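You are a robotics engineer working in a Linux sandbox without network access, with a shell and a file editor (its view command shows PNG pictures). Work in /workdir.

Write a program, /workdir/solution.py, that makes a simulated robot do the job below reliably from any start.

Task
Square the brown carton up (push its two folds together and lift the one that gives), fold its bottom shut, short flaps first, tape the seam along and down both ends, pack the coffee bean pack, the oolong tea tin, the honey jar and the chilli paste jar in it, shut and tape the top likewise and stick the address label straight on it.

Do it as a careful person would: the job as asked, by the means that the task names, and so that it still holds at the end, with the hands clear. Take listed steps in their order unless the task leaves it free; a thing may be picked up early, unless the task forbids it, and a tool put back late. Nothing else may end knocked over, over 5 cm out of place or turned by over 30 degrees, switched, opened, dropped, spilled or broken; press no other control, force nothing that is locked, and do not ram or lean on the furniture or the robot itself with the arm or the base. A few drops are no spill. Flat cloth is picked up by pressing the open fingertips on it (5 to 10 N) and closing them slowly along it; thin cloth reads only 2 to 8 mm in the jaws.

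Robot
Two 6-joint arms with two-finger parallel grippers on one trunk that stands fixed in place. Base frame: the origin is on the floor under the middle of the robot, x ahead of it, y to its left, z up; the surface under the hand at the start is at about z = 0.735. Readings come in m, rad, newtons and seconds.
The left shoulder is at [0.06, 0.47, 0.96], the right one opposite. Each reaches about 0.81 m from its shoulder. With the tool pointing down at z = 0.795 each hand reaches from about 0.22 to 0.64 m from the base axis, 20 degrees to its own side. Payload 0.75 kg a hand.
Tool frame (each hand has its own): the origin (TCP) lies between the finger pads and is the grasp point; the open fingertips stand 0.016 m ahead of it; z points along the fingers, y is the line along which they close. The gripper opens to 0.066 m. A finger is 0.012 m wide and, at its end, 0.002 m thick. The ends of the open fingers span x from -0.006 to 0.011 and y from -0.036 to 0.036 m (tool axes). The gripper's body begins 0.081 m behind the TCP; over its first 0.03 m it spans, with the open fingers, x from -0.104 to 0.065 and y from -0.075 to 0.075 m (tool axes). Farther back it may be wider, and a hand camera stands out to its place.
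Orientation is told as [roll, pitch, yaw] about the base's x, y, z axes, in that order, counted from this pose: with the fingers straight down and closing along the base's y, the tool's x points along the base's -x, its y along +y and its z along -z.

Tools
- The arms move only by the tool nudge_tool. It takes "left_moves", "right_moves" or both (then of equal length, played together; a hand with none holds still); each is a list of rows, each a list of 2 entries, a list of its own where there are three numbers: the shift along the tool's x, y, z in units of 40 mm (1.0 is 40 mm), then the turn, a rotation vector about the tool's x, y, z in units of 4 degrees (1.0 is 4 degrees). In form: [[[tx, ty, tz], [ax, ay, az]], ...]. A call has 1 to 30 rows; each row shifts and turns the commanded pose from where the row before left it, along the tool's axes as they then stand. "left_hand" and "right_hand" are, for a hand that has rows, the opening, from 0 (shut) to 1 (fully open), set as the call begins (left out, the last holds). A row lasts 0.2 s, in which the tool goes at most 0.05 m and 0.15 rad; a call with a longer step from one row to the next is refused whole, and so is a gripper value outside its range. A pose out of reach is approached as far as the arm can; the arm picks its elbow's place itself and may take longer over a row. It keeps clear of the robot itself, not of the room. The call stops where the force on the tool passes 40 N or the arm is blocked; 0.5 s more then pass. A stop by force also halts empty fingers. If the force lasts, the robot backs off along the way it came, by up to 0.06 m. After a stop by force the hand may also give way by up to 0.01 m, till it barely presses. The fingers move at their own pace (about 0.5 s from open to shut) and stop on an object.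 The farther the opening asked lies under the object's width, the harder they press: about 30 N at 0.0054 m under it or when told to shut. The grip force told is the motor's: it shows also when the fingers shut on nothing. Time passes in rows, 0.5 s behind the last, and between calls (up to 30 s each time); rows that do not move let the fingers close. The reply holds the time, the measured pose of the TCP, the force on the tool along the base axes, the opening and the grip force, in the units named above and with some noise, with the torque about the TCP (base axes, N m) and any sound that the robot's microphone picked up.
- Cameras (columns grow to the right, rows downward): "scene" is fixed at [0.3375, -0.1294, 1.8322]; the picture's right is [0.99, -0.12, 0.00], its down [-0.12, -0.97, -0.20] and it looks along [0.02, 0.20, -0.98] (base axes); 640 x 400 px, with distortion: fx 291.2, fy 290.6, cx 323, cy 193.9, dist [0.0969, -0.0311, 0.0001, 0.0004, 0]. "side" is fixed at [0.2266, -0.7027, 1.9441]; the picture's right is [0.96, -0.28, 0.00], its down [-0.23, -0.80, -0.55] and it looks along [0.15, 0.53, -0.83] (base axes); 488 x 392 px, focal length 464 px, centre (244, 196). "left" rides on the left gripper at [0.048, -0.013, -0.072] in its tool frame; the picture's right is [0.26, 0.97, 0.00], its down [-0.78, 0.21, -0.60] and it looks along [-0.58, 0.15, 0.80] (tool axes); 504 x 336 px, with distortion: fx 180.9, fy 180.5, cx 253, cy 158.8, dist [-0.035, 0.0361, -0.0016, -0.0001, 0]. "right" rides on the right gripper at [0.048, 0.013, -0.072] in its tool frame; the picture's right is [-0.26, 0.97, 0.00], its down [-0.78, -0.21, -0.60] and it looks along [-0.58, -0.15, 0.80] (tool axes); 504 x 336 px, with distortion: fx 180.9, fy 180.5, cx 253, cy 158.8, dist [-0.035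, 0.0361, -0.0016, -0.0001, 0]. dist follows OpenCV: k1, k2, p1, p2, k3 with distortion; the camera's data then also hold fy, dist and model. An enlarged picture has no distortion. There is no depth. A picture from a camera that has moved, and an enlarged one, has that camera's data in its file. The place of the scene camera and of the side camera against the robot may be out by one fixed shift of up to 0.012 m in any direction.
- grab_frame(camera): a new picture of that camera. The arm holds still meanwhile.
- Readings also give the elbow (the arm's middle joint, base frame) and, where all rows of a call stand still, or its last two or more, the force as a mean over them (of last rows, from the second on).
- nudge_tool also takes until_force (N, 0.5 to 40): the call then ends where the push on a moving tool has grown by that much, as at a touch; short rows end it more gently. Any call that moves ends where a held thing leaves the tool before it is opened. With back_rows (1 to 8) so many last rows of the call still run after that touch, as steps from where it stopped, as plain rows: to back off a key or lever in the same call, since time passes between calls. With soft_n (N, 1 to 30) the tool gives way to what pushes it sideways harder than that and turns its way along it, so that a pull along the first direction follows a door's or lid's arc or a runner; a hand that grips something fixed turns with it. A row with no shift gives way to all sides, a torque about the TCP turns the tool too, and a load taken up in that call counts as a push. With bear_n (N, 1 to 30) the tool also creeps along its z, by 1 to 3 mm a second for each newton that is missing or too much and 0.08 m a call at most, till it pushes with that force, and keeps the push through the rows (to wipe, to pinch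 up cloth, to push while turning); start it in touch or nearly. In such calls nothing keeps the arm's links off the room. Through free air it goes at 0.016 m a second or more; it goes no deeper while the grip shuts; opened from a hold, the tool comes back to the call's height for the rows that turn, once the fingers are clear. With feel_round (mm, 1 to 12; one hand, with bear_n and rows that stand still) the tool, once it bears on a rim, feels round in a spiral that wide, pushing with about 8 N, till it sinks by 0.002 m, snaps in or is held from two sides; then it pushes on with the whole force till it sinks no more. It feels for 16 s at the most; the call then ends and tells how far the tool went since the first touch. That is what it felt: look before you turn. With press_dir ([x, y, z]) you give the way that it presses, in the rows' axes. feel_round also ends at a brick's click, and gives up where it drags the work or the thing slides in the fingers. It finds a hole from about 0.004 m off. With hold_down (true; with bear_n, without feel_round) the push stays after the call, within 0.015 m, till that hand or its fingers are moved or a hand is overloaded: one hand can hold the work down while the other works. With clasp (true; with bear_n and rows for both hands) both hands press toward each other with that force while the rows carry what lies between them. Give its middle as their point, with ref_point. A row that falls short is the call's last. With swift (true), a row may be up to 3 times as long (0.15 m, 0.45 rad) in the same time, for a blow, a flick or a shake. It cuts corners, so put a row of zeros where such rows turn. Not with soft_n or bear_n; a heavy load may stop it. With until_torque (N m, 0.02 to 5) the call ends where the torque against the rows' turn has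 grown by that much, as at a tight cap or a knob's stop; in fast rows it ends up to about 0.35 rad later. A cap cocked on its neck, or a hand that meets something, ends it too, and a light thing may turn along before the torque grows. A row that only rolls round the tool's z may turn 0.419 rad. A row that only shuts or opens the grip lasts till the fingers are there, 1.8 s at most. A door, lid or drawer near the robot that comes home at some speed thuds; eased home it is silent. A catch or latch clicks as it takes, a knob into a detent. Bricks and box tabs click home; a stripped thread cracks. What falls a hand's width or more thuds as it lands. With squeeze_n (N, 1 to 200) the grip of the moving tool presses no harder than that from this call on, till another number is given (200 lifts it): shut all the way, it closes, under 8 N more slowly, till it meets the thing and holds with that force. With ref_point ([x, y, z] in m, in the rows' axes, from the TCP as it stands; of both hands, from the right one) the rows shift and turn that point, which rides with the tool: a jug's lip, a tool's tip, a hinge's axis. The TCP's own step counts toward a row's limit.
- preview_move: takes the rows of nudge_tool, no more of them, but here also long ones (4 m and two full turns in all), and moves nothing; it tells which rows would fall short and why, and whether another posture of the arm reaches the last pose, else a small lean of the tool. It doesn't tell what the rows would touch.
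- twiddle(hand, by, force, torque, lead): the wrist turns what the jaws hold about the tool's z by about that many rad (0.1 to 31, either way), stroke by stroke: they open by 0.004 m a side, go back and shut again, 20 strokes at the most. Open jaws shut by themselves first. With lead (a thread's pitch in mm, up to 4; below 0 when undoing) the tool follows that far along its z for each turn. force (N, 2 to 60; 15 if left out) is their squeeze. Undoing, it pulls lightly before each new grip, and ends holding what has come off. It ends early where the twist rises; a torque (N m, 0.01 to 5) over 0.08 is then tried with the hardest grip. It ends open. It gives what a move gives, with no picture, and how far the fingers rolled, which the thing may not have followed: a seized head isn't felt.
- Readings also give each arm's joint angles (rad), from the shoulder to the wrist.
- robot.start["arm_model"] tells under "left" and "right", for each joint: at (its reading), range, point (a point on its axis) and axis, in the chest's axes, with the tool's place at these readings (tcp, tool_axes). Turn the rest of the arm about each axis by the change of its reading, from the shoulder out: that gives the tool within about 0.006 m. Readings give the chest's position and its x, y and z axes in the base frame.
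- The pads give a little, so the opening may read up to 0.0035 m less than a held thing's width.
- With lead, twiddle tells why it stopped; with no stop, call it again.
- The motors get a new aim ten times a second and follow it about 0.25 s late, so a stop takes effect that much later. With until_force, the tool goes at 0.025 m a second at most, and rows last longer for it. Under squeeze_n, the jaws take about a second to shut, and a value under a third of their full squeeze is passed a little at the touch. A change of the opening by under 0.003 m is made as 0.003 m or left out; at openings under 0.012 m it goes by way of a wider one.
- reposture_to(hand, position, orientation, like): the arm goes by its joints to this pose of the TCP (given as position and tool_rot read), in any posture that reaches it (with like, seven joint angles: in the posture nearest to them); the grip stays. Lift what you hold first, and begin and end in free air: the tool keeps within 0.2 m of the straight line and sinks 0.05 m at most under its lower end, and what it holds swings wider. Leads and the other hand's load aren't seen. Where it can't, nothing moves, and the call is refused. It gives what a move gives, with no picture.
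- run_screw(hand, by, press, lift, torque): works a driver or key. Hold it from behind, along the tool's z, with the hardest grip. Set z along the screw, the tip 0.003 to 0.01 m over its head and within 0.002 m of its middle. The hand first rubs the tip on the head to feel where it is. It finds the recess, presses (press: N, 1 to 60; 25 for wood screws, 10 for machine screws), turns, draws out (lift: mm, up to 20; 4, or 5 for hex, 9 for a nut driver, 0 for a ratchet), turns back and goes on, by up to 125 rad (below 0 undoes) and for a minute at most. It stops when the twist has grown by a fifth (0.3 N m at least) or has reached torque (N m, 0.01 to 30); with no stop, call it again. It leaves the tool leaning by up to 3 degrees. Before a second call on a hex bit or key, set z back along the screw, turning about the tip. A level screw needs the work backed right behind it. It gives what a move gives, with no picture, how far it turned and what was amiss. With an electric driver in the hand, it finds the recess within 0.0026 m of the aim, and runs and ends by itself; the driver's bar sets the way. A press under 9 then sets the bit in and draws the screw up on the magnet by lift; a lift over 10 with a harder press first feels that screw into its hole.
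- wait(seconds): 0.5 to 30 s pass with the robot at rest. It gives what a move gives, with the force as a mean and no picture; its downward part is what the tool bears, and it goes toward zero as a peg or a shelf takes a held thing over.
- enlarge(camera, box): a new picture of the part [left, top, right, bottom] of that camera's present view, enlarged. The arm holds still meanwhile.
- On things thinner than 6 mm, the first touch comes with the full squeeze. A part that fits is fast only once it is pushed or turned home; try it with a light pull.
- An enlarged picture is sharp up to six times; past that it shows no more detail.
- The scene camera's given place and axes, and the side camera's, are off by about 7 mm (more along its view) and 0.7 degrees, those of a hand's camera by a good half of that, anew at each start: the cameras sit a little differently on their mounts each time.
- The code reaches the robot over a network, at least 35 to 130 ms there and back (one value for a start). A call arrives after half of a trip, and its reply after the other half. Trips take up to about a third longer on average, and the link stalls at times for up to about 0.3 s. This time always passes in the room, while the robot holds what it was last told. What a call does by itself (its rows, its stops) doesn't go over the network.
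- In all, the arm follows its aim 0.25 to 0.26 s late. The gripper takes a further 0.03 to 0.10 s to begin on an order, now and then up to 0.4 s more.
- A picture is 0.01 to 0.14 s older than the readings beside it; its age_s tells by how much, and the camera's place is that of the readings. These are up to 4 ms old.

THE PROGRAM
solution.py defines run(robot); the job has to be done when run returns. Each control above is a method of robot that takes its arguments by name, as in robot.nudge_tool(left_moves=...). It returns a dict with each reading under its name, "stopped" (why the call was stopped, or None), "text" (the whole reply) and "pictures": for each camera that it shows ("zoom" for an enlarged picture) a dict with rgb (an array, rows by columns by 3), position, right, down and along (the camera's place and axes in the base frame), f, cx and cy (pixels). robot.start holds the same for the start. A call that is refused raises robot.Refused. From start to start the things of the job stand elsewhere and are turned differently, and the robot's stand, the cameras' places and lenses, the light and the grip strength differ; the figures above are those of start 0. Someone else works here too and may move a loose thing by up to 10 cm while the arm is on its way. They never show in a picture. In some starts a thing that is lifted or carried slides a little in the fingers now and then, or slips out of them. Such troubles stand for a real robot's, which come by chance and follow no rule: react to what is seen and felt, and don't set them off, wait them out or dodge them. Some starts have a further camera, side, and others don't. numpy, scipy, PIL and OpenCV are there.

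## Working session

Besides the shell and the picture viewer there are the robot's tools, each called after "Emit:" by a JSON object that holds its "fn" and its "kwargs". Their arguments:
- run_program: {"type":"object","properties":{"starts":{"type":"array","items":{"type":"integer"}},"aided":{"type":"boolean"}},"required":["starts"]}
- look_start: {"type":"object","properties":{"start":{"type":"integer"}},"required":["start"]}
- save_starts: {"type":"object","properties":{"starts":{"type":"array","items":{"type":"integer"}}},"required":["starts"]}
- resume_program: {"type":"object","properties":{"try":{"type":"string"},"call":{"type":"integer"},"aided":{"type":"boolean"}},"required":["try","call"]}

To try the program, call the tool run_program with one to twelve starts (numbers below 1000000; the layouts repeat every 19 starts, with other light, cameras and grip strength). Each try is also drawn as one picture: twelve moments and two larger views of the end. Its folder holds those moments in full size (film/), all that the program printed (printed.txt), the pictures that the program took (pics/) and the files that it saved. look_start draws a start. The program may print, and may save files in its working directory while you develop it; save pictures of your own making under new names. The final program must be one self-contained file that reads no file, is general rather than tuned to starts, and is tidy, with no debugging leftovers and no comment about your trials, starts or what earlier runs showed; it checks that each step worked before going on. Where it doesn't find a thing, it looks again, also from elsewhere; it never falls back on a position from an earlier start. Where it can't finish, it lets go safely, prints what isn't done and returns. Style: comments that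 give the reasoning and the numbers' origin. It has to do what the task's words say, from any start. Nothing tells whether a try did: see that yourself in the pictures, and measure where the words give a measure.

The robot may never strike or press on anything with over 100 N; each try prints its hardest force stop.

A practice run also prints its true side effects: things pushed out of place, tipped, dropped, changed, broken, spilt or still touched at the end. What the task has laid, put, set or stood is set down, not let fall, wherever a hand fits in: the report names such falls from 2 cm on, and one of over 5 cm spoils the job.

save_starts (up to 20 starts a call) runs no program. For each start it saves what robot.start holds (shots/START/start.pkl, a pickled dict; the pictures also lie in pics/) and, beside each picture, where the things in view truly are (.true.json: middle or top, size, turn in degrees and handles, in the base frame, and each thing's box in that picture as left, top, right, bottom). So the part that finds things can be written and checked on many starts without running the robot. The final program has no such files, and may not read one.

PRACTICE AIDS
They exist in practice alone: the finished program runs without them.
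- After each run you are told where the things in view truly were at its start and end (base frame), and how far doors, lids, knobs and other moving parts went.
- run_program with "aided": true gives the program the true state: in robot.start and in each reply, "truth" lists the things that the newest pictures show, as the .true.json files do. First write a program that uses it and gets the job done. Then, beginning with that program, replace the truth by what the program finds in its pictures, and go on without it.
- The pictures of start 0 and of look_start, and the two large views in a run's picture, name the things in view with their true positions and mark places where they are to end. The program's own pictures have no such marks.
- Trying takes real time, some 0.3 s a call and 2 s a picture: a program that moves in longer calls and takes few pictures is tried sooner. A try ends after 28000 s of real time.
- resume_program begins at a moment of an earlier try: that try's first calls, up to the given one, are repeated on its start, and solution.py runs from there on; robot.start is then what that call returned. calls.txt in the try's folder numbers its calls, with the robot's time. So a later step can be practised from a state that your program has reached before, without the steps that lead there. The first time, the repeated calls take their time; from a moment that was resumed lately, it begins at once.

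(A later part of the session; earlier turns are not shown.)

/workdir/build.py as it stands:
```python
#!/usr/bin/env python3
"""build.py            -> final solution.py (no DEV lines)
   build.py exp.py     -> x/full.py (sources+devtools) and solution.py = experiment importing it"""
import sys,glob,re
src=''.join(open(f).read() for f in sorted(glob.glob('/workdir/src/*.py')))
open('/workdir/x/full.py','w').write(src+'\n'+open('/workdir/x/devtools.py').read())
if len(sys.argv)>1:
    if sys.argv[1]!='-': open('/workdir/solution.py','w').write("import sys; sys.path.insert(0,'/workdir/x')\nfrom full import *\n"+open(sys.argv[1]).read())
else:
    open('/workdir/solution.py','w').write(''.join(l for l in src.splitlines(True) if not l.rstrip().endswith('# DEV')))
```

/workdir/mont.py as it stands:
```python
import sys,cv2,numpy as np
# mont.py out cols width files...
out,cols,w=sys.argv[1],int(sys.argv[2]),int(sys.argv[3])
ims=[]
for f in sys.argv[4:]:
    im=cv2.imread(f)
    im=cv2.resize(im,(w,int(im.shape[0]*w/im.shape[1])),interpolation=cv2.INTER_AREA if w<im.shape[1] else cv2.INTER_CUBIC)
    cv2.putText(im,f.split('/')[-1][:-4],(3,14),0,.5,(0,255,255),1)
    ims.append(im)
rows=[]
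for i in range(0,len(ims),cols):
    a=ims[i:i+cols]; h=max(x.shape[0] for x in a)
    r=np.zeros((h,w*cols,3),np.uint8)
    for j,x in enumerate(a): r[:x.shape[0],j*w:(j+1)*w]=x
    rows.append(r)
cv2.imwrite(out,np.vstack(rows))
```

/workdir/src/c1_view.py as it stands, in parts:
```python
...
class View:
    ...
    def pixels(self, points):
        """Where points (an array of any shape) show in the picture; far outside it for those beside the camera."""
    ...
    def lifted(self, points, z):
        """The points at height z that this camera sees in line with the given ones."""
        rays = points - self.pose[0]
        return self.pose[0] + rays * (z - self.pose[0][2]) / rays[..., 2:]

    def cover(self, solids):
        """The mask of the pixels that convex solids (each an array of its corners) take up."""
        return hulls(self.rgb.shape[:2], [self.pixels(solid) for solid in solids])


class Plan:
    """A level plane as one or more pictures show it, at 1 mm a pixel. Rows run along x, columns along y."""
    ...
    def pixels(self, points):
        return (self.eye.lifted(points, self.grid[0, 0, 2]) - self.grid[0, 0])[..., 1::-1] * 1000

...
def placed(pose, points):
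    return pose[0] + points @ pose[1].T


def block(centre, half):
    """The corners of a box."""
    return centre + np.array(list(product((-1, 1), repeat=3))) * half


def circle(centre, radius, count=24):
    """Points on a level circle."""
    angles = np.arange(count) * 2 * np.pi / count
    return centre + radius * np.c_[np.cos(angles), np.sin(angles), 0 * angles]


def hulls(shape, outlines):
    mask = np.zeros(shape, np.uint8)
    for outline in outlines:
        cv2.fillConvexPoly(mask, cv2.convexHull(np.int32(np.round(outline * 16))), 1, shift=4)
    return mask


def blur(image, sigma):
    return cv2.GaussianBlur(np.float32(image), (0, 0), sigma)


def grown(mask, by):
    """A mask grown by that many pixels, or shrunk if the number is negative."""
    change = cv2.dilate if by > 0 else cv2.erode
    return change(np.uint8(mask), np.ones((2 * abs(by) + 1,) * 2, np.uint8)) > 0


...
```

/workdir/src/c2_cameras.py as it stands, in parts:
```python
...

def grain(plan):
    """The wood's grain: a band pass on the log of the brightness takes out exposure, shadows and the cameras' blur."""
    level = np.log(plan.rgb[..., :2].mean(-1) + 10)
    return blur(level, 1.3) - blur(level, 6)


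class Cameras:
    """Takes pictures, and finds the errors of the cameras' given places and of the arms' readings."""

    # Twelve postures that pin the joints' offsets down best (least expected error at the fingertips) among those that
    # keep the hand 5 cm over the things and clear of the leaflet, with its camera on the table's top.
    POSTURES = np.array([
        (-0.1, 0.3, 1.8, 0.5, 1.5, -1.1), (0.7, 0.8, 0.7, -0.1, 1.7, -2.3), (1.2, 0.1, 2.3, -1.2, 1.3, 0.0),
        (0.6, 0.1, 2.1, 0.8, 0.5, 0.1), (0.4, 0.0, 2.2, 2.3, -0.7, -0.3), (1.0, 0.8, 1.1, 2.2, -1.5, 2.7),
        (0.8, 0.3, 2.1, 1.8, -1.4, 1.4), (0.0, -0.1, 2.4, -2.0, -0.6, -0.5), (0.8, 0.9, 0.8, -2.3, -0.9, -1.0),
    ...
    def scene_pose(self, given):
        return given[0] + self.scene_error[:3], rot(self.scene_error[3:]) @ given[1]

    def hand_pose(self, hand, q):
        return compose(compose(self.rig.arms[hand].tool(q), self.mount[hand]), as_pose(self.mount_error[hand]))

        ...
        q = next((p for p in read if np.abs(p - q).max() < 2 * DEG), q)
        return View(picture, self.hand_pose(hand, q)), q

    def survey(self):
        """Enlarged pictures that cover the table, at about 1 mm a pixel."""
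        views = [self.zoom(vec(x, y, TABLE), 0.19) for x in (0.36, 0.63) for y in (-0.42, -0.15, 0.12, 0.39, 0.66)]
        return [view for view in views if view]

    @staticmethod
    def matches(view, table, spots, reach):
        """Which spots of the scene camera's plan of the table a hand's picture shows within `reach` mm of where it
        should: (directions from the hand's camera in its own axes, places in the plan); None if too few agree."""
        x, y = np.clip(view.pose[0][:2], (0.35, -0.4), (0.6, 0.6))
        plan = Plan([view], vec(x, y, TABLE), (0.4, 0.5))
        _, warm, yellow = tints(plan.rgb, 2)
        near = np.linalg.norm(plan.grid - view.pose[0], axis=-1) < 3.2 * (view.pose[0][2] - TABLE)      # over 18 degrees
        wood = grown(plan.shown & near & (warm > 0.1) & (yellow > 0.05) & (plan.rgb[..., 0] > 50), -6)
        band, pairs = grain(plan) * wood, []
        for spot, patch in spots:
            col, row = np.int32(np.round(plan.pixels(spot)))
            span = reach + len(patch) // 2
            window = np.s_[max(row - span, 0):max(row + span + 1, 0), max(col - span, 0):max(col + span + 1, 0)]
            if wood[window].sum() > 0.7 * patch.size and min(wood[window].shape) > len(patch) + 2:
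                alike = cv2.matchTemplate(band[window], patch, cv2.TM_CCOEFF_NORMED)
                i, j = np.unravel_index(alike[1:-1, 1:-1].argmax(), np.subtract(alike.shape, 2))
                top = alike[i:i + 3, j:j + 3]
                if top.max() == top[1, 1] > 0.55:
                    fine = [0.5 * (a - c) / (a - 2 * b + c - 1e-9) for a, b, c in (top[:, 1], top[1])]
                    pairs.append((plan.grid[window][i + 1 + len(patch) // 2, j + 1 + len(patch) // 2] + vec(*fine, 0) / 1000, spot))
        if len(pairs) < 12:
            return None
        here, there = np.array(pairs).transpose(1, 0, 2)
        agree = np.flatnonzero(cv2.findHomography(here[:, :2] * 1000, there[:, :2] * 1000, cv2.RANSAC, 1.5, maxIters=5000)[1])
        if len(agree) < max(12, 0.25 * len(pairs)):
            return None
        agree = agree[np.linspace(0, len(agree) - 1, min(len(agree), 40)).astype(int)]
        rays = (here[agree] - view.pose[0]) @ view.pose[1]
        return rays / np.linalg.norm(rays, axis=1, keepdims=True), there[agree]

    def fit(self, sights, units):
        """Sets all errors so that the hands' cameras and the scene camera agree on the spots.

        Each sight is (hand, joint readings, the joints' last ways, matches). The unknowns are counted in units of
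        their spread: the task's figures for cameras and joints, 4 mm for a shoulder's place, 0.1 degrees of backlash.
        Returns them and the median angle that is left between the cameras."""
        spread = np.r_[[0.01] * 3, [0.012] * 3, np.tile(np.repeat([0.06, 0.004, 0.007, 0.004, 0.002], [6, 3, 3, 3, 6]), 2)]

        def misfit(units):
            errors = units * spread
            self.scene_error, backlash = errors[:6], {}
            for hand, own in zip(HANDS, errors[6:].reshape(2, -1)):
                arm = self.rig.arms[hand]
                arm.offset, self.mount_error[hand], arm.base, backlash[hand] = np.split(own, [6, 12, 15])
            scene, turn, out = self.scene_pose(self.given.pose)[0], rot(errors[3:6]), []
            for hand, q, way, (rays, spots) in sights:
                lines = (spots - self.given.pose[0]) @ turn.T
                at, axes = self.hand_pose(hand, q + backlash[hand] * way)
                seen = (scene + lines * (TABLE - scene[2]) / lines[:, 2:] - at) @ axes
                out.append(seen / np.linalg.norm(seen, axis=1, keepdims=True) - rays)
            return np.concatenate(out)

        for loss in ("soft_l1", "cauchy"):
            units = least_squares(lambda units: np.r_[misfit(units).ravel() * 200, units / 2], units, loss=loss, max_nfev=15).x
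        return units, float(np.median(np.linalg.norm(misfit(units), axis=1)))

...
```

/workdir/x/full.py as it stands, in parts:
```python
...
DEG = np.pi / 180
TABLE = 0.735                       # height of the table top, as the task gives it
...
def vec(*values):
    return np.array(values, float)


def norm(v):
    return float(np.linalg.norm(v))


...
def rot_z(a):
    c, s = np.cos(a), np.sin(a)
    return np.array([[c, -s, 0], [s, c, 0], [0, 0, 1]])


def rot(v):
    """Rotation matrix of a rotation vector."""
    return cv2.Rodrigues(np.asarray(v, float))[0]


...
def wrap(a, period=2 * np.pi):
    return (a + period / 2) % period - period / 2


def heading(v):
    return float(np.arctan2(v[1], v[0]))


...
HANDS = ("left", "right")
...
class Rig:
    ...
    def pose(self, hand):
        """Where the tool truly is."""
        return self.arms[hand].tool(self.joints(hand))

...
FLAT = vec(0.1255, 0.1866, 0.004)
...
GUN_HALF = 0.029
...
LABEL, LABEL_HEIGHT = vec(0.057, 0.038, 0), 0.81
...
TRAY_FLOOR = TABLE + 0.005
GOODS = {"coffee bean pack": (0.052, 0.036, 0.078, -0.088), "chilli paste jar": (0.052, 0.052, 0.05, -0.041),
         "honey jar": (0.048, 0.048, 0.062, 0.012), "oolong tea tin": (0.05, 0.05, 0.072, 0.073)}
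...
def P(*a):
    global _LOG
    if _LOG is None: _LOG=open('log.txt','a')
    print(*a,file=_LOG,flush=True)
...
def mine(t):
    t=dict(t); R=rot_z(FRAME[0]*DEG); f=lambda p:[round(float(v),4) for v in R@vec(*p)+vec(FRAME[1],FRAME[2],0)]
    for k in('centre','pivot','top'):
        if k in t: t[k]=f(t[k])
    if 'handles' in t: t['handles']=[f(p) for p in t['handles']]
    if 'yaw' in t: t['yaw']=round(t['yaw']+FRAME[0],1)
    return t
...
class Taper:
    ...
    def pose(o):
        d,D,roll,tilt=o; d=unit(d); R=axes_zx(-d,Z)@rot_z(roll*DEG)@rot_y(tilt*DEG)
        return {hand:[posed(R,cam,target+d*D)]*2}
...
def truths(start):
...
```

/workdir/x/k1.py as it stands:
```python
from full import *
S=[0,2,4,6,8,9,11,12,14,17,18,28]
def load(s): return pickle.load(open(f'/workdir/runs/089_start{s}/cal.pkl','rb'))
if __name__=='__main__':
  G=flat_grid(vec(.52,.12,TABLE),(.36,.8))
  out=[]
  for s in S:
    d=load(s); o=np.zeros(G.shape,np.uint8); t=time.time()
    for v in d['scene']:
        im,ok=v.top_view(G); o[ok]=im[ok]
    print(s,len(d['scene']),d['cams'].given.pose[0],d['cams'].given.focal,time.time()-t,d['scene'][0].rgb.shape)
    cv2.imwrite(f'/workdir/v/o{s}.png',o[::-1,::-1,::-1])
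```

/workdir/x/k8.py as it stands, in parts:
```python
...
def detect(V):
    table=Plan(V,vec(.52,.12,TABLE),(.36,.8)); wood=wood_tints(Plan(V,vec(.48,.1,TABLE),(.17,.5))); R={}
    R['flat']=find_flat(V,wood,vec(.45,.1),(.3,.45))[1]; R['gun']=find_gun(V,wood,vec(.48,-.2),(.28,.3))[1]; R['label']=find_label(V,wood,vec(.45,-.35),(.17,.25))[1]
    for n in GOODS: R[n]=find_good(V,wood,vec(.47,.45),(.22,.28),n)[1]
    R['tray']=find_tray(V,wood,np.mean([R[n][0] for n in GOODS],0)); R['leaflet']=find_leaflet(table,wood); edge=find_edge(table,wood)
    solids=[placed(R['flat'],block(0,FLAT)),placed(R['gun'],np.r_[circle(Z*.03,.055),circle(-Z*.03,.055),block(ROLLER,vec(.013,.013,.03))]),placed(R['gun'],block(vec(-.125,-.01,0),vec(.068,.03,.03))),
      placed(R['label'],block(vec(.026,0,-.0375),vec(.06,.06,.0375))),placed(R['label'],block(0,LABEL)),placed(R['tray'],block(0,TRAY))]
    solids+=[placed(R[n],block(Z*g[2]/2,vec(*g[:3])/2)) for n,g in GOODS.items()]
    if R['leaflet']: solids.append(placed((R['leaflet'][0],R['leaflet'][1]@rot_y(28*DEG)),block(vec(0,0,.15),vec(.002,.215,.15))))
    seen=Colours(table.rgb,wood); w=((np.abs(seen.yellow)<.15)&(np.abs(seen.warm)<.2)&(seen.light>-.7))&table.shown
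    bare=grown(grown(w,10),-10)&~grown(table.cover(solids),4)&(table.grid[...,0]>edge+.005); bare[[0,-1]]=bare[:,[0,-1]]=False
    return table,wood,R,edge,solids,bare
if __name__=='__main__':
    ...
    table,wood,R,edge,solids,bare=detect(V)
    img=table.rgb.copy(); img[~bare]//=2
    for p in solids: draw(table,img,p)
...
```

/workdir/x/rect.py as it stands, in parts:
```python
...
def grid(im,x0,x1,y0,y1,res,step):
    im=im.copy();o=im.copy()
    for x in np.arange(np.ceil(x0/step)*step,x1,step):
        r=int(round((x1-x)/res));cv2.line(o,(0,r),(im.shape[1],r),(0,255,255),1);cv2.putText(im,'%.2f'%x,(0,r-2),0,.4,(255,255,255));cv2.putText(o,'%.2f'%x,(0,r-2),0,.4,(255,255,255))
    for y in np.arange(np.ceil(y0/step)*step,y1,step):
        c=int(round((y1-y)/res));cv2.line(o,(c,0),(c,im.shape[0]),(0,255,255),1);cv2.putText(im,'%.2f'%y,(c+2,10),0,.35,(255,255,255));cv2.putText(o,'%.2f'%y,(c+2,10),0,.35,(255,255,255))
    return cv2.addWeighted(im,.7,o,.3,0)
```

View /workdir/v/m.png

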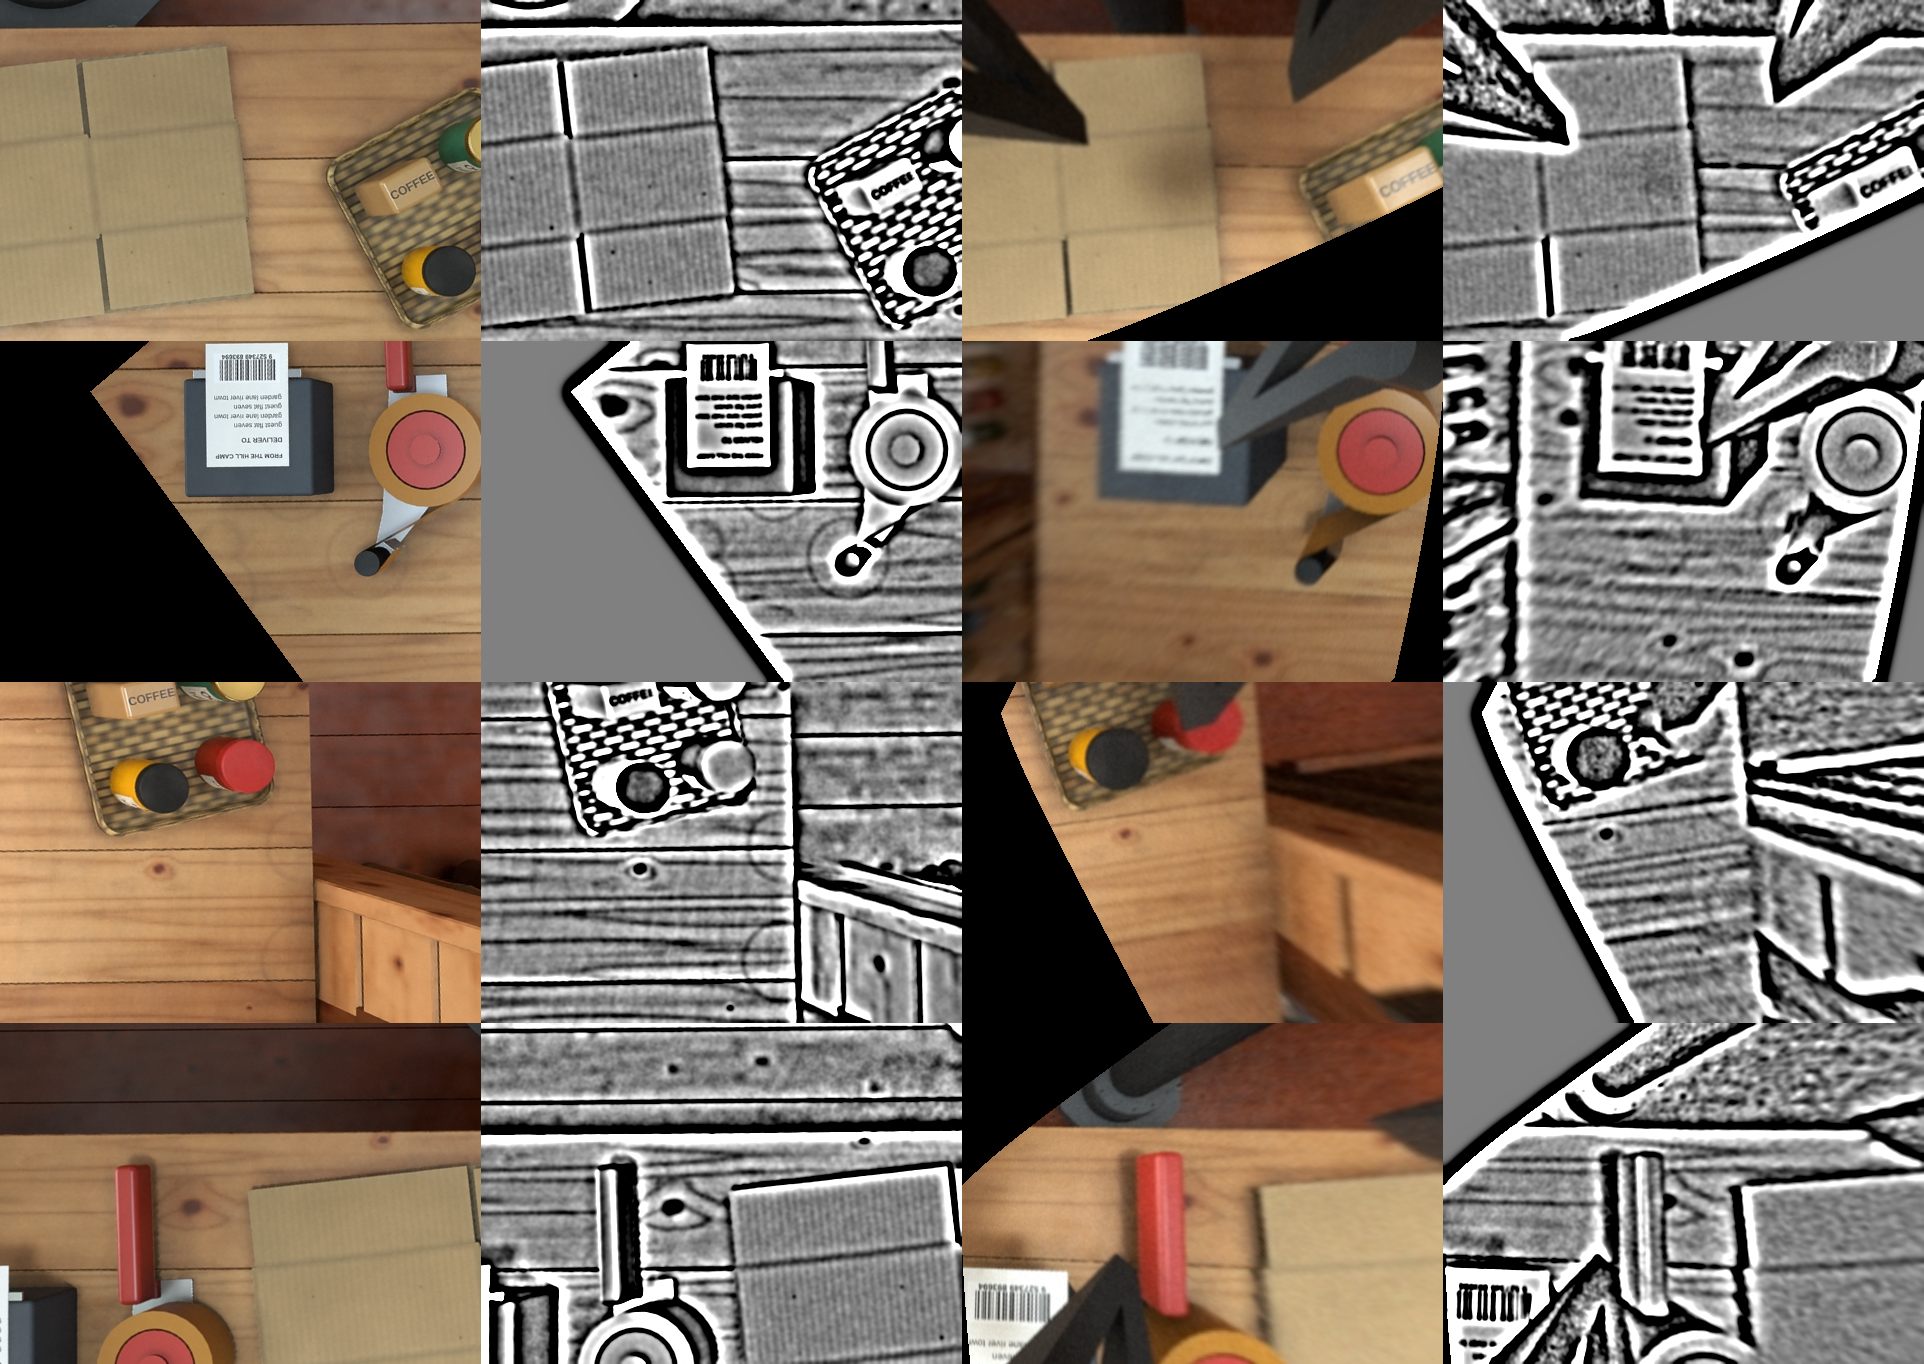

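```bash
cd /workdir && python3 - <<'E'
s=open('/workdir/src/c2_cameras.py').read()
i=s.index("def grain(plan)"); j=s.index("class Cameras")
s=s[:i]+'''def features(plan, usable):
    """SIFT features of a plan: their pixels and descriptors.

    A band pass on the log of the brightness takes out exposure, shadows and the cameras' different sharpness."""
    level = np.log(plan.rgb[..., :2].mean(-1) + 10)
    band = np.uint8(128 + 127 * np.tanh((blur(level, 1.2) - blur(level, 6)) * 8))
    keys, descriptors = cv2.SIFT_create(contrastThreshold=0.02).detectAndCompute(band, np.uint8(usable))
    return np.array([(*key.pt, key.size) for key in keys]).reshape(-1, 3), descriptors


'''+s[j:]
i=s.index("    @staticmethod\n    def matches"); j=s.index("    def fit(")
s=s[:i]+'''    @staticmethod
    def matches(view, spots, descriptors, reach):
        """Which of the scene camera's spots a hand's picture shows within the angle `reach` of where it should:
        (directions from the hand's camera in its own axes, the spots); None if too few agree."""
        plan = Plan([view], vec(*np.clip(view.pose[0][:2], (0.4, -0.3), (0.55, 0.5)), TABLE), (0.36, 0.5))
        near = np.linalg.norm(plan.grid - view.pose[0], axis=-1) < 3.5 * (view.pose[0][2] - TABLE)      # over 16 degrees
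        at, own = features(plan, grown(plan.shown & near, -7))
        if len(at) < 12:
            return None
        rays, wanted = (directions((points - view.pose[0]) @ view.pose[1]) for points in (plan.places(at), spots))
        found = cv2.BFMatcher().knnMatch(own, descriptors, 2, np.uint8(rays @ wanted.T > np.cos(reach)))
        pairs = np.array([(m[0].queryIdx, m[0].trainIdx) for m in found if len(m) == 2 and m[0].distance < 0.8 * m[1].distance])
        if len(pairs) < 12:
            return None
        rays, spots = rays[pairs[:, 0]], spots[pairs[:, 1]]
        agree = cv2.solvePnPRansac(spots, rays[:, :2] / rays[:, 2:], np.eye(3), None, iterationsCount=1000,
                                   reprojectionError=0.01, flags=cv2.SOLVEPNP_AP3P)[3]
        if agree is None or len(agree) < 12:
            return None
        agree = agree.ravel()[np.linspace(0, len(agree) - 1, min(len(agree), 60)).astype(int)]
        return rays[agree], pairs[agree, 1]

'''+s[j:]
i=s.index("    def fit(")
s=s[:i]+'''    def corrected(self, spots):
        """Where spots of known height truly are that the scene camera's given pose puts at these places."""
        scene = self.scene_pose(self.given.pose)[0]
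        lines = (spots - self.given.pose[0]) @ rot(self.scene_error[3:]).T
        return scene + lines * (spots[:, 2:] - scene[2]) / lines[:, 2:]

    def fit(self, sights, units):
        """Sets all errors so that the hands' cameras and the scene camera agree on the spots.

        Each sight is (hand, joint readings, the joints' last ways, rays, spots). The unknowns are counted in units of
        their spread: the task's figures for cameras and joints, 4 mm for a shoulder's place, 0.1 degrees of backlash.
        Returns them and the median angle that is left between the cameras."""
        spread = np.r_[[0.01] * 3, [0.012] * 3, np.tile(np.repeat([0.06, 0.004, 0.007, 0.004, 0.002], [6, 3, 3, 3, 6]), 2)]

        def misfit(units):
            errors = units * spread
            self.scene_error, backlash, out = errors[:6], {}, []
            for hand, own in zip(HANDS, errors[6:].reshape(2, -1)):
                arm = self.rig.arms[hand]
                arm.offset, self.mount_error[hand], arm.base, backlash[hand] = np.split(own, [6, 12, 15])
            for hand, q, way, rays, spots in sights:
                at, axes = self.hand_pose(hand, q + backlash[hand] * way)
                out.append(directions((self.corrected(spots) - at) @ axes) - rays)
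            return np.concatenate(out)

        for loss in ("soft_l1", "cauchy"):
            units = least_squares(lambda units: np.r_[misfit(units).ravel() * 200, units / 2], units, loss=loss, max_nfev=15).x
        return units, float(np.median(np.linalg.norm(misfit(units), axis=1)))

    def calibrate(self, table, heights, looks):
        """Matches the hands' pictures (hand, view, joint readings, ways) to the plan of the table where `heights` has
        a number: first within the 14 degrees that the errors may make, then within 2 of what the first round gave."""
        at, descriptors = features(table, np.isfinite(heights))
        spots = table.eye.lifted(table.places(at), heights[np.int32(at[:, 1] + 0.5), np.int32(at[:, 0] + 0.5), None])
        units = np.zeros(48)
        for reach in (14 * DEG, 2 * DEG):
            sights = []
            for hand, view, q, way in looks:
                view.pose = self.hand_pose(hand, q)
                found = self.matches(view, self.corrected(spots), descriptors, reach)
                sights += [(hand, q, way, found[0], spots[found[1]])] if found else []
            units, left = self.fit(sights, units)
            P('   CAL', len(spots), [len(s[3]) for s in sights], sum(s[0] == 'left' for s in sights), round(left * 181, 2), np.round(self.scene_error[:3] * 1e3), np.round(self.scene_error[3:] / DEG, 2))  # DEV
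        return sights, left
'''
open('/workdir/src/c2_cameras.py','w').write(s)
s=open('/workdir/src/c1_view.py').read()
s=s.replace('''    def cover(self, solids):
        return hulls(self.shown.shape''','''    def places(self, pixels):
        return self.grid[0, 0] + np.c_[pixels[:, 1], pixels[:, 0], 0 * pixels[:, 0]] / 1000

    def cover(self, solids):
        return hulls(self.shown.shape''')
s=s.replace('''def block(centre''','''def directions(vectors):
    return vectors / np.linalg.norm(vectors, axis=-1, keepdims=True)


def block(centre''')
open('/workdir/src/c1_view.py','w').write(s)
s=open('/workdir/x/k8.py').read()
s=s.replace("    return table,wood,R,edge,solids,bare",'''    H=np.where(bare,TABLE,np.nan); K=np.where(bare,0,-1)
    u=(table.grid-R['flat'][0])@R['flat'][1]
    flat=grown(table.cover(solids[:1]),-3)&~grown(table.cover(solids[1:]),4); H[flat]=(TABLE+.007+.0052*np.clip((FLAT[1]-u[...,1])/.15,0,1))[flat]
    H[grown(table.cover([placed(R['tray'],block(0,vec(.078,.078,0)))]),-2)&~grown(table.cover(solids[6:]),4)]=TRAY_FLOOR
    H[grown(table.cover([placed(R['label'],block(0,LABEL))]),-3)]=LABEL_HEIGHT
    H[grown(table.cover([placed(R['gun'],circle(Z*GUN_HALF,.054))]),-3)]=TABLE+2*GUN_HALF
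    return table,wood,R,edge,solids,H''').replace("img[~bare]//=2","img[np.isnan(bare)]//=2")
open('/workdir/x/k8.py','w').write(s)
E
./build.py - ; cd x && (python3 k8.py 0 2 4 6 8 9 > /tmp/a.txt 2>&1 & python3 k8.py 11 12 14 17 18 28 > /tmp/b.txt 2>&1; wait; cat /tmp/a.txt /tmp/b.txt | sed 's/, /,/g' | tail -60); cd ..; python3 mont.py v/m.png 3 620 $(for s in 0 2 4 6 8 9 11 12 14 17 18 28; do echo /tmp/d$s.png; done)
```

```text
0 edge 0.285 0.292
   CAL 5905 [21,33,28,37,38,40,17,33,22,12,19,21,31,57,54,60,60,60,60,31,60,48,36,60] 12 0.49 [ 11. -11.  14.] [0.37 1.38 0.15]
   CAL 5905 [60,60,60,60,60,60,60,60,60,60,60,60,60,60,60,60,60,60,60,60,60,60,60,60] 12 0.6 [12. -8. 15.] [0.23 1.42 0.13]
   halves mm [1.  2.  0.6] t 69
2 edge 0.27 0.275
   CAL 5765 [46,45,60,60,60,60,60,38,60,60,46,26,41,60,47,60,60,60,33,60,59,19,60] 11 0.44 [  4.  -7. -13.] [-0.63  0.36  0.41]
   CAL 5765 [60,60,60,60,60,60,60,60,60,60,49,60,60,60,60,60,60,60,60,60,60,60,47,60] 12 0.5 [  5.  -7. -13.] [-0.62  0.41  0.43]
   halves mm [0.9 1.1 0.6] t 45
4 edge 0.211 0.217
   CAL 7111 [60,60,60,60,59,60,60,60,60,60,56,60,48,60,60,60,60,60,60,35,60,60,35,60] 12 0.4 [  9. -10. -11.] [-0.41 -0.1  -0.32]
   CAL 7111 [60,60,60,60,60,60,60,60,60,60,60,60,60,60,60,60,60,60,60,60,60,60,60,60] 12 0.46 [  8. -10. -12.] [-0.42 -0.13 -0.32]
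   halves mm [1.  0.8 1.9] t 50
6 edge 0.278 0.285
   CAL 5820 [50,52,60,36,60,60,60,49,60,47,31,60,49,60,60,18,51,60,24,25,60,60,57,53] 12 0.43 [-1.  8. -7.] [-0.58  0.08 -1.3 ]
   CAL 5820 [60,60,60,60,60,60,60,60,60,60,60,60,60,60,60,60,59,60,51,60,60,60,60,60] 12 0.47 [-0.  9. -7.] [-0.6   0.1  -1.32]
   halves mm [0.8 0.9 1.9] t 59
8 edge 0.214 0.215
   CAL 6085 [35,60,60,50,60,60,60,54,60,60,39,60,48,60,60,36,60,60,60,45,60,60,32,60] 12 0.41 [-0.  7. -0.] [-0.68 -0.36 -0.22]
   CAL 6085 [60,60,60,60,60,60,60,60,60,60,60,60,60,60,60,60,60,60,60,60,60,60,60,60] 12 0.46 [-1.  6. -1.] [-0.63 -0.37 -0.2 ]
   halves mm [0.6 0.6 1.3] t 58
9 edge 0.337 0.349
   CAL 4524 [35,47,46,60,53,60,60,29,60,54,23,56,35,35,21,26,41,60,60,34,28,56] 12 0.47 [ -2.   4. -13.] [ 0.27  0.99 -0.48]
   CAL 4524 [60,60,60,60,60,60,60,60,60,60,60,60,60,60,60,60,60,60,60,37,60,60,25,60] 12 0.56 [ -0.   5. -13.] [ 0.26  1.1  -0.49]
   halves mm [0.5 0.7 0.9] t 58
11 edge 0.315 0.313
   CAL 5986 [56,60,60,60,57,60,60,44,60,48,20,60,34,54,33,45,60,60,60,60,41,21,60] 12 0.43 [-20.   2.   4.] [ 0.78 -1.14  0.87]
   CAL 5986 [60,60,60,60,60,60,60,60,60,60,60,60,60,60,60,60,60,60,60,44,60,60,32,60] 12 0.52 [-18.   2.   5.] [ 0.75 -1.05  0.85]
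   halves mm [0.9 2.  0.9] t 67
12 edge 0.296 0.305
   CAL 3525 [42,43,60,48,31,60,60,60,60,60,17,42,60,60,60,35,57,60,49,48,60,51,37,60] 12 0.38 [-14.  -2. -11.] [0.54 0.5  0.21]
   CAL 3525 [60,60,60,60,60,60,60,60,60,60,60,60,60,60,60,60,60,60,60,60,60,60,60,60] 12 0.43 [-14.  -3. -10.] [0.6  0.53 0.25]
   halves mm [0.5 1.1 0.9] t 44
14 edge 0.249 0.251
   CAL 4781 [54,60,60,60,54,60,58,60,60,60,45,60,41,48,17,23,60,60,60,34,60,60,60] 12 0.45 [ 7. -6. -0.] [-0.53 -0.38 -0.  ]
   CAL 4781 [60,60,60,60,60,60,60,60,60,60,60,60,60,60,60,60,60,60,60,60,60,60,37,60] 12 0.53 [ 7. -6.  2.] [-0.49 -0.39  0.02]
   halves mm [0.8 1.3 1.5] t 46
17 edge 0.262 0.27
   CAL 5907 [26,60,60,60,53,60,53,38,47,29,26,60,40,60,60,60,60,60,60,40,60,60,14,60] 12 0.38 [  8. -14.  -9.] [ 0.14 -0.08 -0.65]
   CAL 5907 [60,60,60,60,60,60,60,60,60,60,60,60,60,60,60,60,60,60,60,60,60,60,60,60] 12 0.43 [  9. -15.  -9.] [ 0.17 -0.03 -0.65]
   halves mm [1.5 1.4 0.5] t 50
18 edge 0.237 0.244
   CAL 5851 [35,54,60,57,60,60,60,43,60,60,49,44,40,54,51,13,46,58,60,50,59,60,27,44] 12 0.47 [ 4. -4. -4.] [ 0.09 -1.68 -0.46]
   CAL 5851 [60,60,60,60,60,60,60,60,60,60,60,60,60,60,60,52,51,60,60,60,60,60,60,60] 12 0.52 [ 3. -5. -5.] [ 0.11 -1.75 -0.43]
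   halves mm [1.1 1.4 2.2] t 55
28 edge 0.317 0.328
   CAL 4846 [15,45,18,43,37,55,46,17,27,21,25,28,40,28,28,20,56,38,35,21,53,28,60] 12 0.49 [-7.  2. -4.] [ 0.25 -0.14 -0.57]
   CAL 4846 [51,60,60,60,60,60,60,54,60,58,53,60,60,60,57,60,60,60,60,49,60,60,26,60] 12 0.61 [-6.  2. -3.] [ 0.24 -0.08 -0.59]
   halves mm [1.1 0.7 0.9] t 62
```

```bash
cd /workdir/x && cat > k10.py <<'E'
from k8 import *
def grp(z): return np.select([z<TABLE+.001,z<TABLE+.0055,z<TABLE+.0115,z<TABLE+.02,z<.8],[0,1,2,3,4],5)
for s in [int(a) for a in sys.argv[1:]] or S:
    c,sights=pickle.load(open(f'cal_{s}.pkl','rb')); c.fit(sights,np.zeros(48)); d=load(s)
    # height offsets by group, with cameras fixed -> alternate a few times
    dz=np.zeros(6); units=np.zeros(48)
    def moved(dz): return [(h,q,w,r,c.given.lifted(sp,sp[:,2:]+dz[grp(sp[:,2])][:,None]) if 0 else c.given.pose[0]+(sp-c.given.pose[0])*((sp[:,2:]+dz[grp(sp[:,2])][:,None]-c.given.pose[0][2])/(sp[:,2:]-c.given.pose[0][2]))) for h,q,w,r,sp in sights]
    for it in range(3):
        def res(x):
            out=[]
            for h,q,w,r,sp in moved(np.r_[0,x]):
                at,ax=c.hand_pose(h,q); out.append(directions((c.corrected(sp)-at)@ax)-r)
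            return np.concatenate(out).ravel()*200
        dz[1:]=least_squares(lambda x:res(x/1000),dz[1:]*1000,loss='cauchy').x/1000; units,left=c.fit(moved(dz),units)
    n=np.bincount(np.concatenate([grp(x[4][:,2]) for x in sights]),minlength=6)
    for v in d['scene']: v.pose=c.scene_pose(v.pose)
    table,wood,R,edge,solids,H=detect(d['scene']); T={**{k:v for k,v in truths(s).items()},**{t['name']:mine(t) for t in d['truth']}}
    Rc=rot_z((T['brown carton']['yaw']+90)*DEG); A={n:vec(*T[n]['centre']) for n in GOODS}; A['label']=vec(*T['address label']['centre']); A['flat']=vec(*T['brown carton']['centre'])+Rc@vec(0,-.075,0)
    g=T['red tape gun']; A['gun']=vec(*g['centre'])-rot_z(g['yaw']*DEG)@vec(-.036,-.0095,0)
    names=list(A); a=np.array([A[k][:2] for k in names]); b=np.array([R[k][0][:2] for k in names])
    f=lambda x:(a@rot_z(x[2])[:2,:2].T+x[:2]-b).ravel()*1000; x=least_squares(f,np.zeros(3),loss='soft_l1').x
    print(s,'dz',np.round(dz*1e3,1),n,round(left*181,2),'frame',np.round(x[:2]*1e3),round(x[2]/DEG,2),'base',*[np.round(c.rig.arms[h].base*1e3) for h in HANDS])
    print('    err',' '.join(f'{k[:4]} {-e[0]:.1f},{-e[1]:.1f}' for k,e in zip(names,f(x).reshape(-1,2))),'| yaw flat %.1f gun %.1f lab %.1f cof %.1f tray %.0f'%tuple(wrap(heading(R[k][1][:,0])-x[2]-t*DEG,p)/DEG for k,t,p in (('flat',T['brown carton']['yaw']+90,np.pi),('gun',g['yaw'],7),('label',T['address label']['yaw']+90,np.pi),('coffee bean pack',T['coffee bean pack']['yaw'],np.pi),('tray',T['coffee bean pack']['yaw'],np.pi/2))),flush=True)
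E
(python3 k10.py 0 2 4 6 8 9 > /tmp/a.txt 2>&1 & python3 k10.py 11 12 14 17 18 28 > /tmp/b.txt 2>&1; wait; cat /tmp/a.txt /tmp/b.txt | tail -60)
```

```text
0 dz [ 0.   0.2  1.3  0.9 -0.9  0.3] [921  78  90 228   3 120] 0.59 frame [-10.   0.] 0.24 base [-1. -0.  2.] [-1.  1.  4.]
    err coff 0.5,-0.6 chil 0.1,1.3 hone -0.2,0.0 oolo -0.2,0.6 labe -0.5,1.6 flat -0.9,-0.9 gun 15.0,-5.8 | yaw flat 0.1 gun -3.6 lab 0.1 cof 2.2 tray -7
2 dz [ 0.   0.3  0.7  0.4 -0.8  0. ] [876  51 100 215   7 167] 0.5 frame [-17.   1.] -0.18 base [ 1. -0.  2.] [-1.  1.  0.]
    err coff 0.7,0.4 chil -0.5,-1.0 hone -0.6,-0.6 oolo 0.8,0.1 labe 0.2,0.8 flat 0.4,-1.1 gun -1.4,1.6 | yaw flat 0.1 gun 1.3 lab -0.2 cof -0.4 tray -0
4 dz [ 0.  -0.2  0.4  0.1 -1.2 -0. ] [985  29 103 230   5  88] 0.46 frame [-10.   0.] -0.74 base [-1. -1.  1.] [ 0.  2. -2.]
    err coff -0.0,0.8 chil 0.3,-0.3 hone -0.9,-1.4 oolo 0.2,-0.1 labe -0.4,0.7 flat 1.3,-1.7 gun -0.2,1.5 | yaw flat 0.5 gun 0.6 lab -0.2 cof 1.1 tray -2
6 dz [ 0.  -0.5  0.1 -0.2  2.   0.3] [869  43 144 246   2 126] 0.47 frame [-7.  1.] -1.17 base [-2. -0. -3.] [ 2. -1. -2.]
    err coff 0.8,0.0 chil -0.7,-0.2 hone -1.0,-1.4 oolo 1.1,0.1 labe -1.6,1.9 flat -0.2,-1.0 gun 22.7,1.0 | yaw flat 0.2 gun 2.9 lab -0.6 cof -0.4 tray -0
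8 dz [ 0.   0.1 -0.2 -0.2 -0.9  0. ] [987  40 117 158   2 136] 0.46 frame [-9.  1.] -1.11 base [-0. -1. -1.] [ 0.  0. -1.]
    err coff 0.7,1.9 chil -0.2,-1.3 hone -1.9,-0.7 oolo 1.2,-0.6 labe -0.0,0.7 flat 0.6,-0.5 gun -1.2,1.7 | yaw flat 0.0 gun 1.5 lab -0.0 cof -1.5 tray -1
9 dz [ 0.   0.5 -0.1  0.2 -1.3 -0.1] [885  63 100 203   6 125] 0.56 frame [-15.  -1.] -0.49 base [-1. -1.  1.] [1. 0. 1.]
    err coff 0.6,0.3 chil -0.3,0.2 hone -1.4,0.2 oolo 0.7,0.5 labe -0.9,0.3 flat -0.3,-0.6 gun 59.8,-17.8 | yaw flat -0.1 gun 2.2 lab -0.1 cof -0.1 tray -0
11 dz [ 0.  -0.2  0.1  0.2  0.3  0.4] [926  44  97 215   4 110] 0.51 frame [-12.   2.] -0.44 base [ 3.  0. -2.] [-1. -1. -4.]
    err coff 0.3,-1.0 chil -0.5,-0.3 hone -0.7,0.8 oolo 0.5,0.0 labe -0.1,0.4 flat 76.3,-71.4 gun -0.7,3.0 | yaw flat 0.4 gun 0.1 lab -0.3 cof -0.2 tray -0
12 dz [ 0.   0.2  0.3 -0.  -2.1  0.2] [903  17 122 226   2 170] 0.42 frame [-13.  -1.] -0.13 base [ 2.  0. -3.] [-1.  0. -1.]
    err coff 0.7,0.1 chil -0.4,0.5 hone -0.6,-0.2 oolo -0.1,-1.2 labe 0.2,0.2 flat 1.8,-0.9 gun -1.0,1.7 | yaw flat 0.7 gun -0.5 lab -0.0 cof -0.5 tray -24
14 dz [ 0.   1.3 -0.8  0.1 -0.7  0.2] [884  36 128 212   9 148] 0.53 frame [-18.   1.] -0.47 base [-1.  1. -3.] [-0. -0.  1.]
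    err coff 1.1,-0.7 chil 0.4,-0.9 hone -0.8,0.1 oolo -1.7,0.3 labe -1.7,-0.4 flat 0.3,0.6 gun 28.1,0.9 | yaw flat 0.3 gun -3.3 lab -0.6 cof -0.1 tray -0
17 dz [ 0.   0.7  0.2  0.6 -1.7  0.1] [834  77 127 254   6 142] 0.42 frame [-9.  2.] -1.02 base [-3. -0. -0.] [1. 2. 1.]
    err coff -0.2,0.6 chil 0.1,-0.8 hone -0.2,0.2 oolo 0.2,-0.5 labe -0.3,0.1 flat 0.3,-1.0 gun 0.2,2.4 | yaw flat 0.1 gun 1.0 lab 0.2 cof 1.4 tray -5
18 dz [ 0.  -0.4 -0.5 -0.3  0.3  0.3] [828  34 155 187   6 213] 0.51 frame [-10.   2.] -1.05 base [-1.  2. -2.] [ 1. -1. -7.]
    err coff -0.5,1.0 chil 0.0,-0.9 hone -0.2,-0.3 oolo 0.7,-0.7 labe -0.1,0.9 flat 1.4,-1.5 gun -0.8,2.7 | yaw flat 0.8 gun 0.8 lab 0.1 cof 1.4 tray -2
28 dz [0.  0.5 0.3 0.4 1.  0.4] [886  34  95 197   9 147] 0.61 frame [-15.  -2.] -0.4 base [-0.  0.  2.] [ 1. -0.  1.]
    err coff 0.6,0.2 chil -0.1,2.1 hone -0.3,-0.0 oolo -0.2,0.4 labe -1.4,0.3 flat -0.1,-1.1 gun 60.2,-19.2 | yaw flat -0.5 gun 2.3 lab 0.3 cof -0.2 tray -0
```

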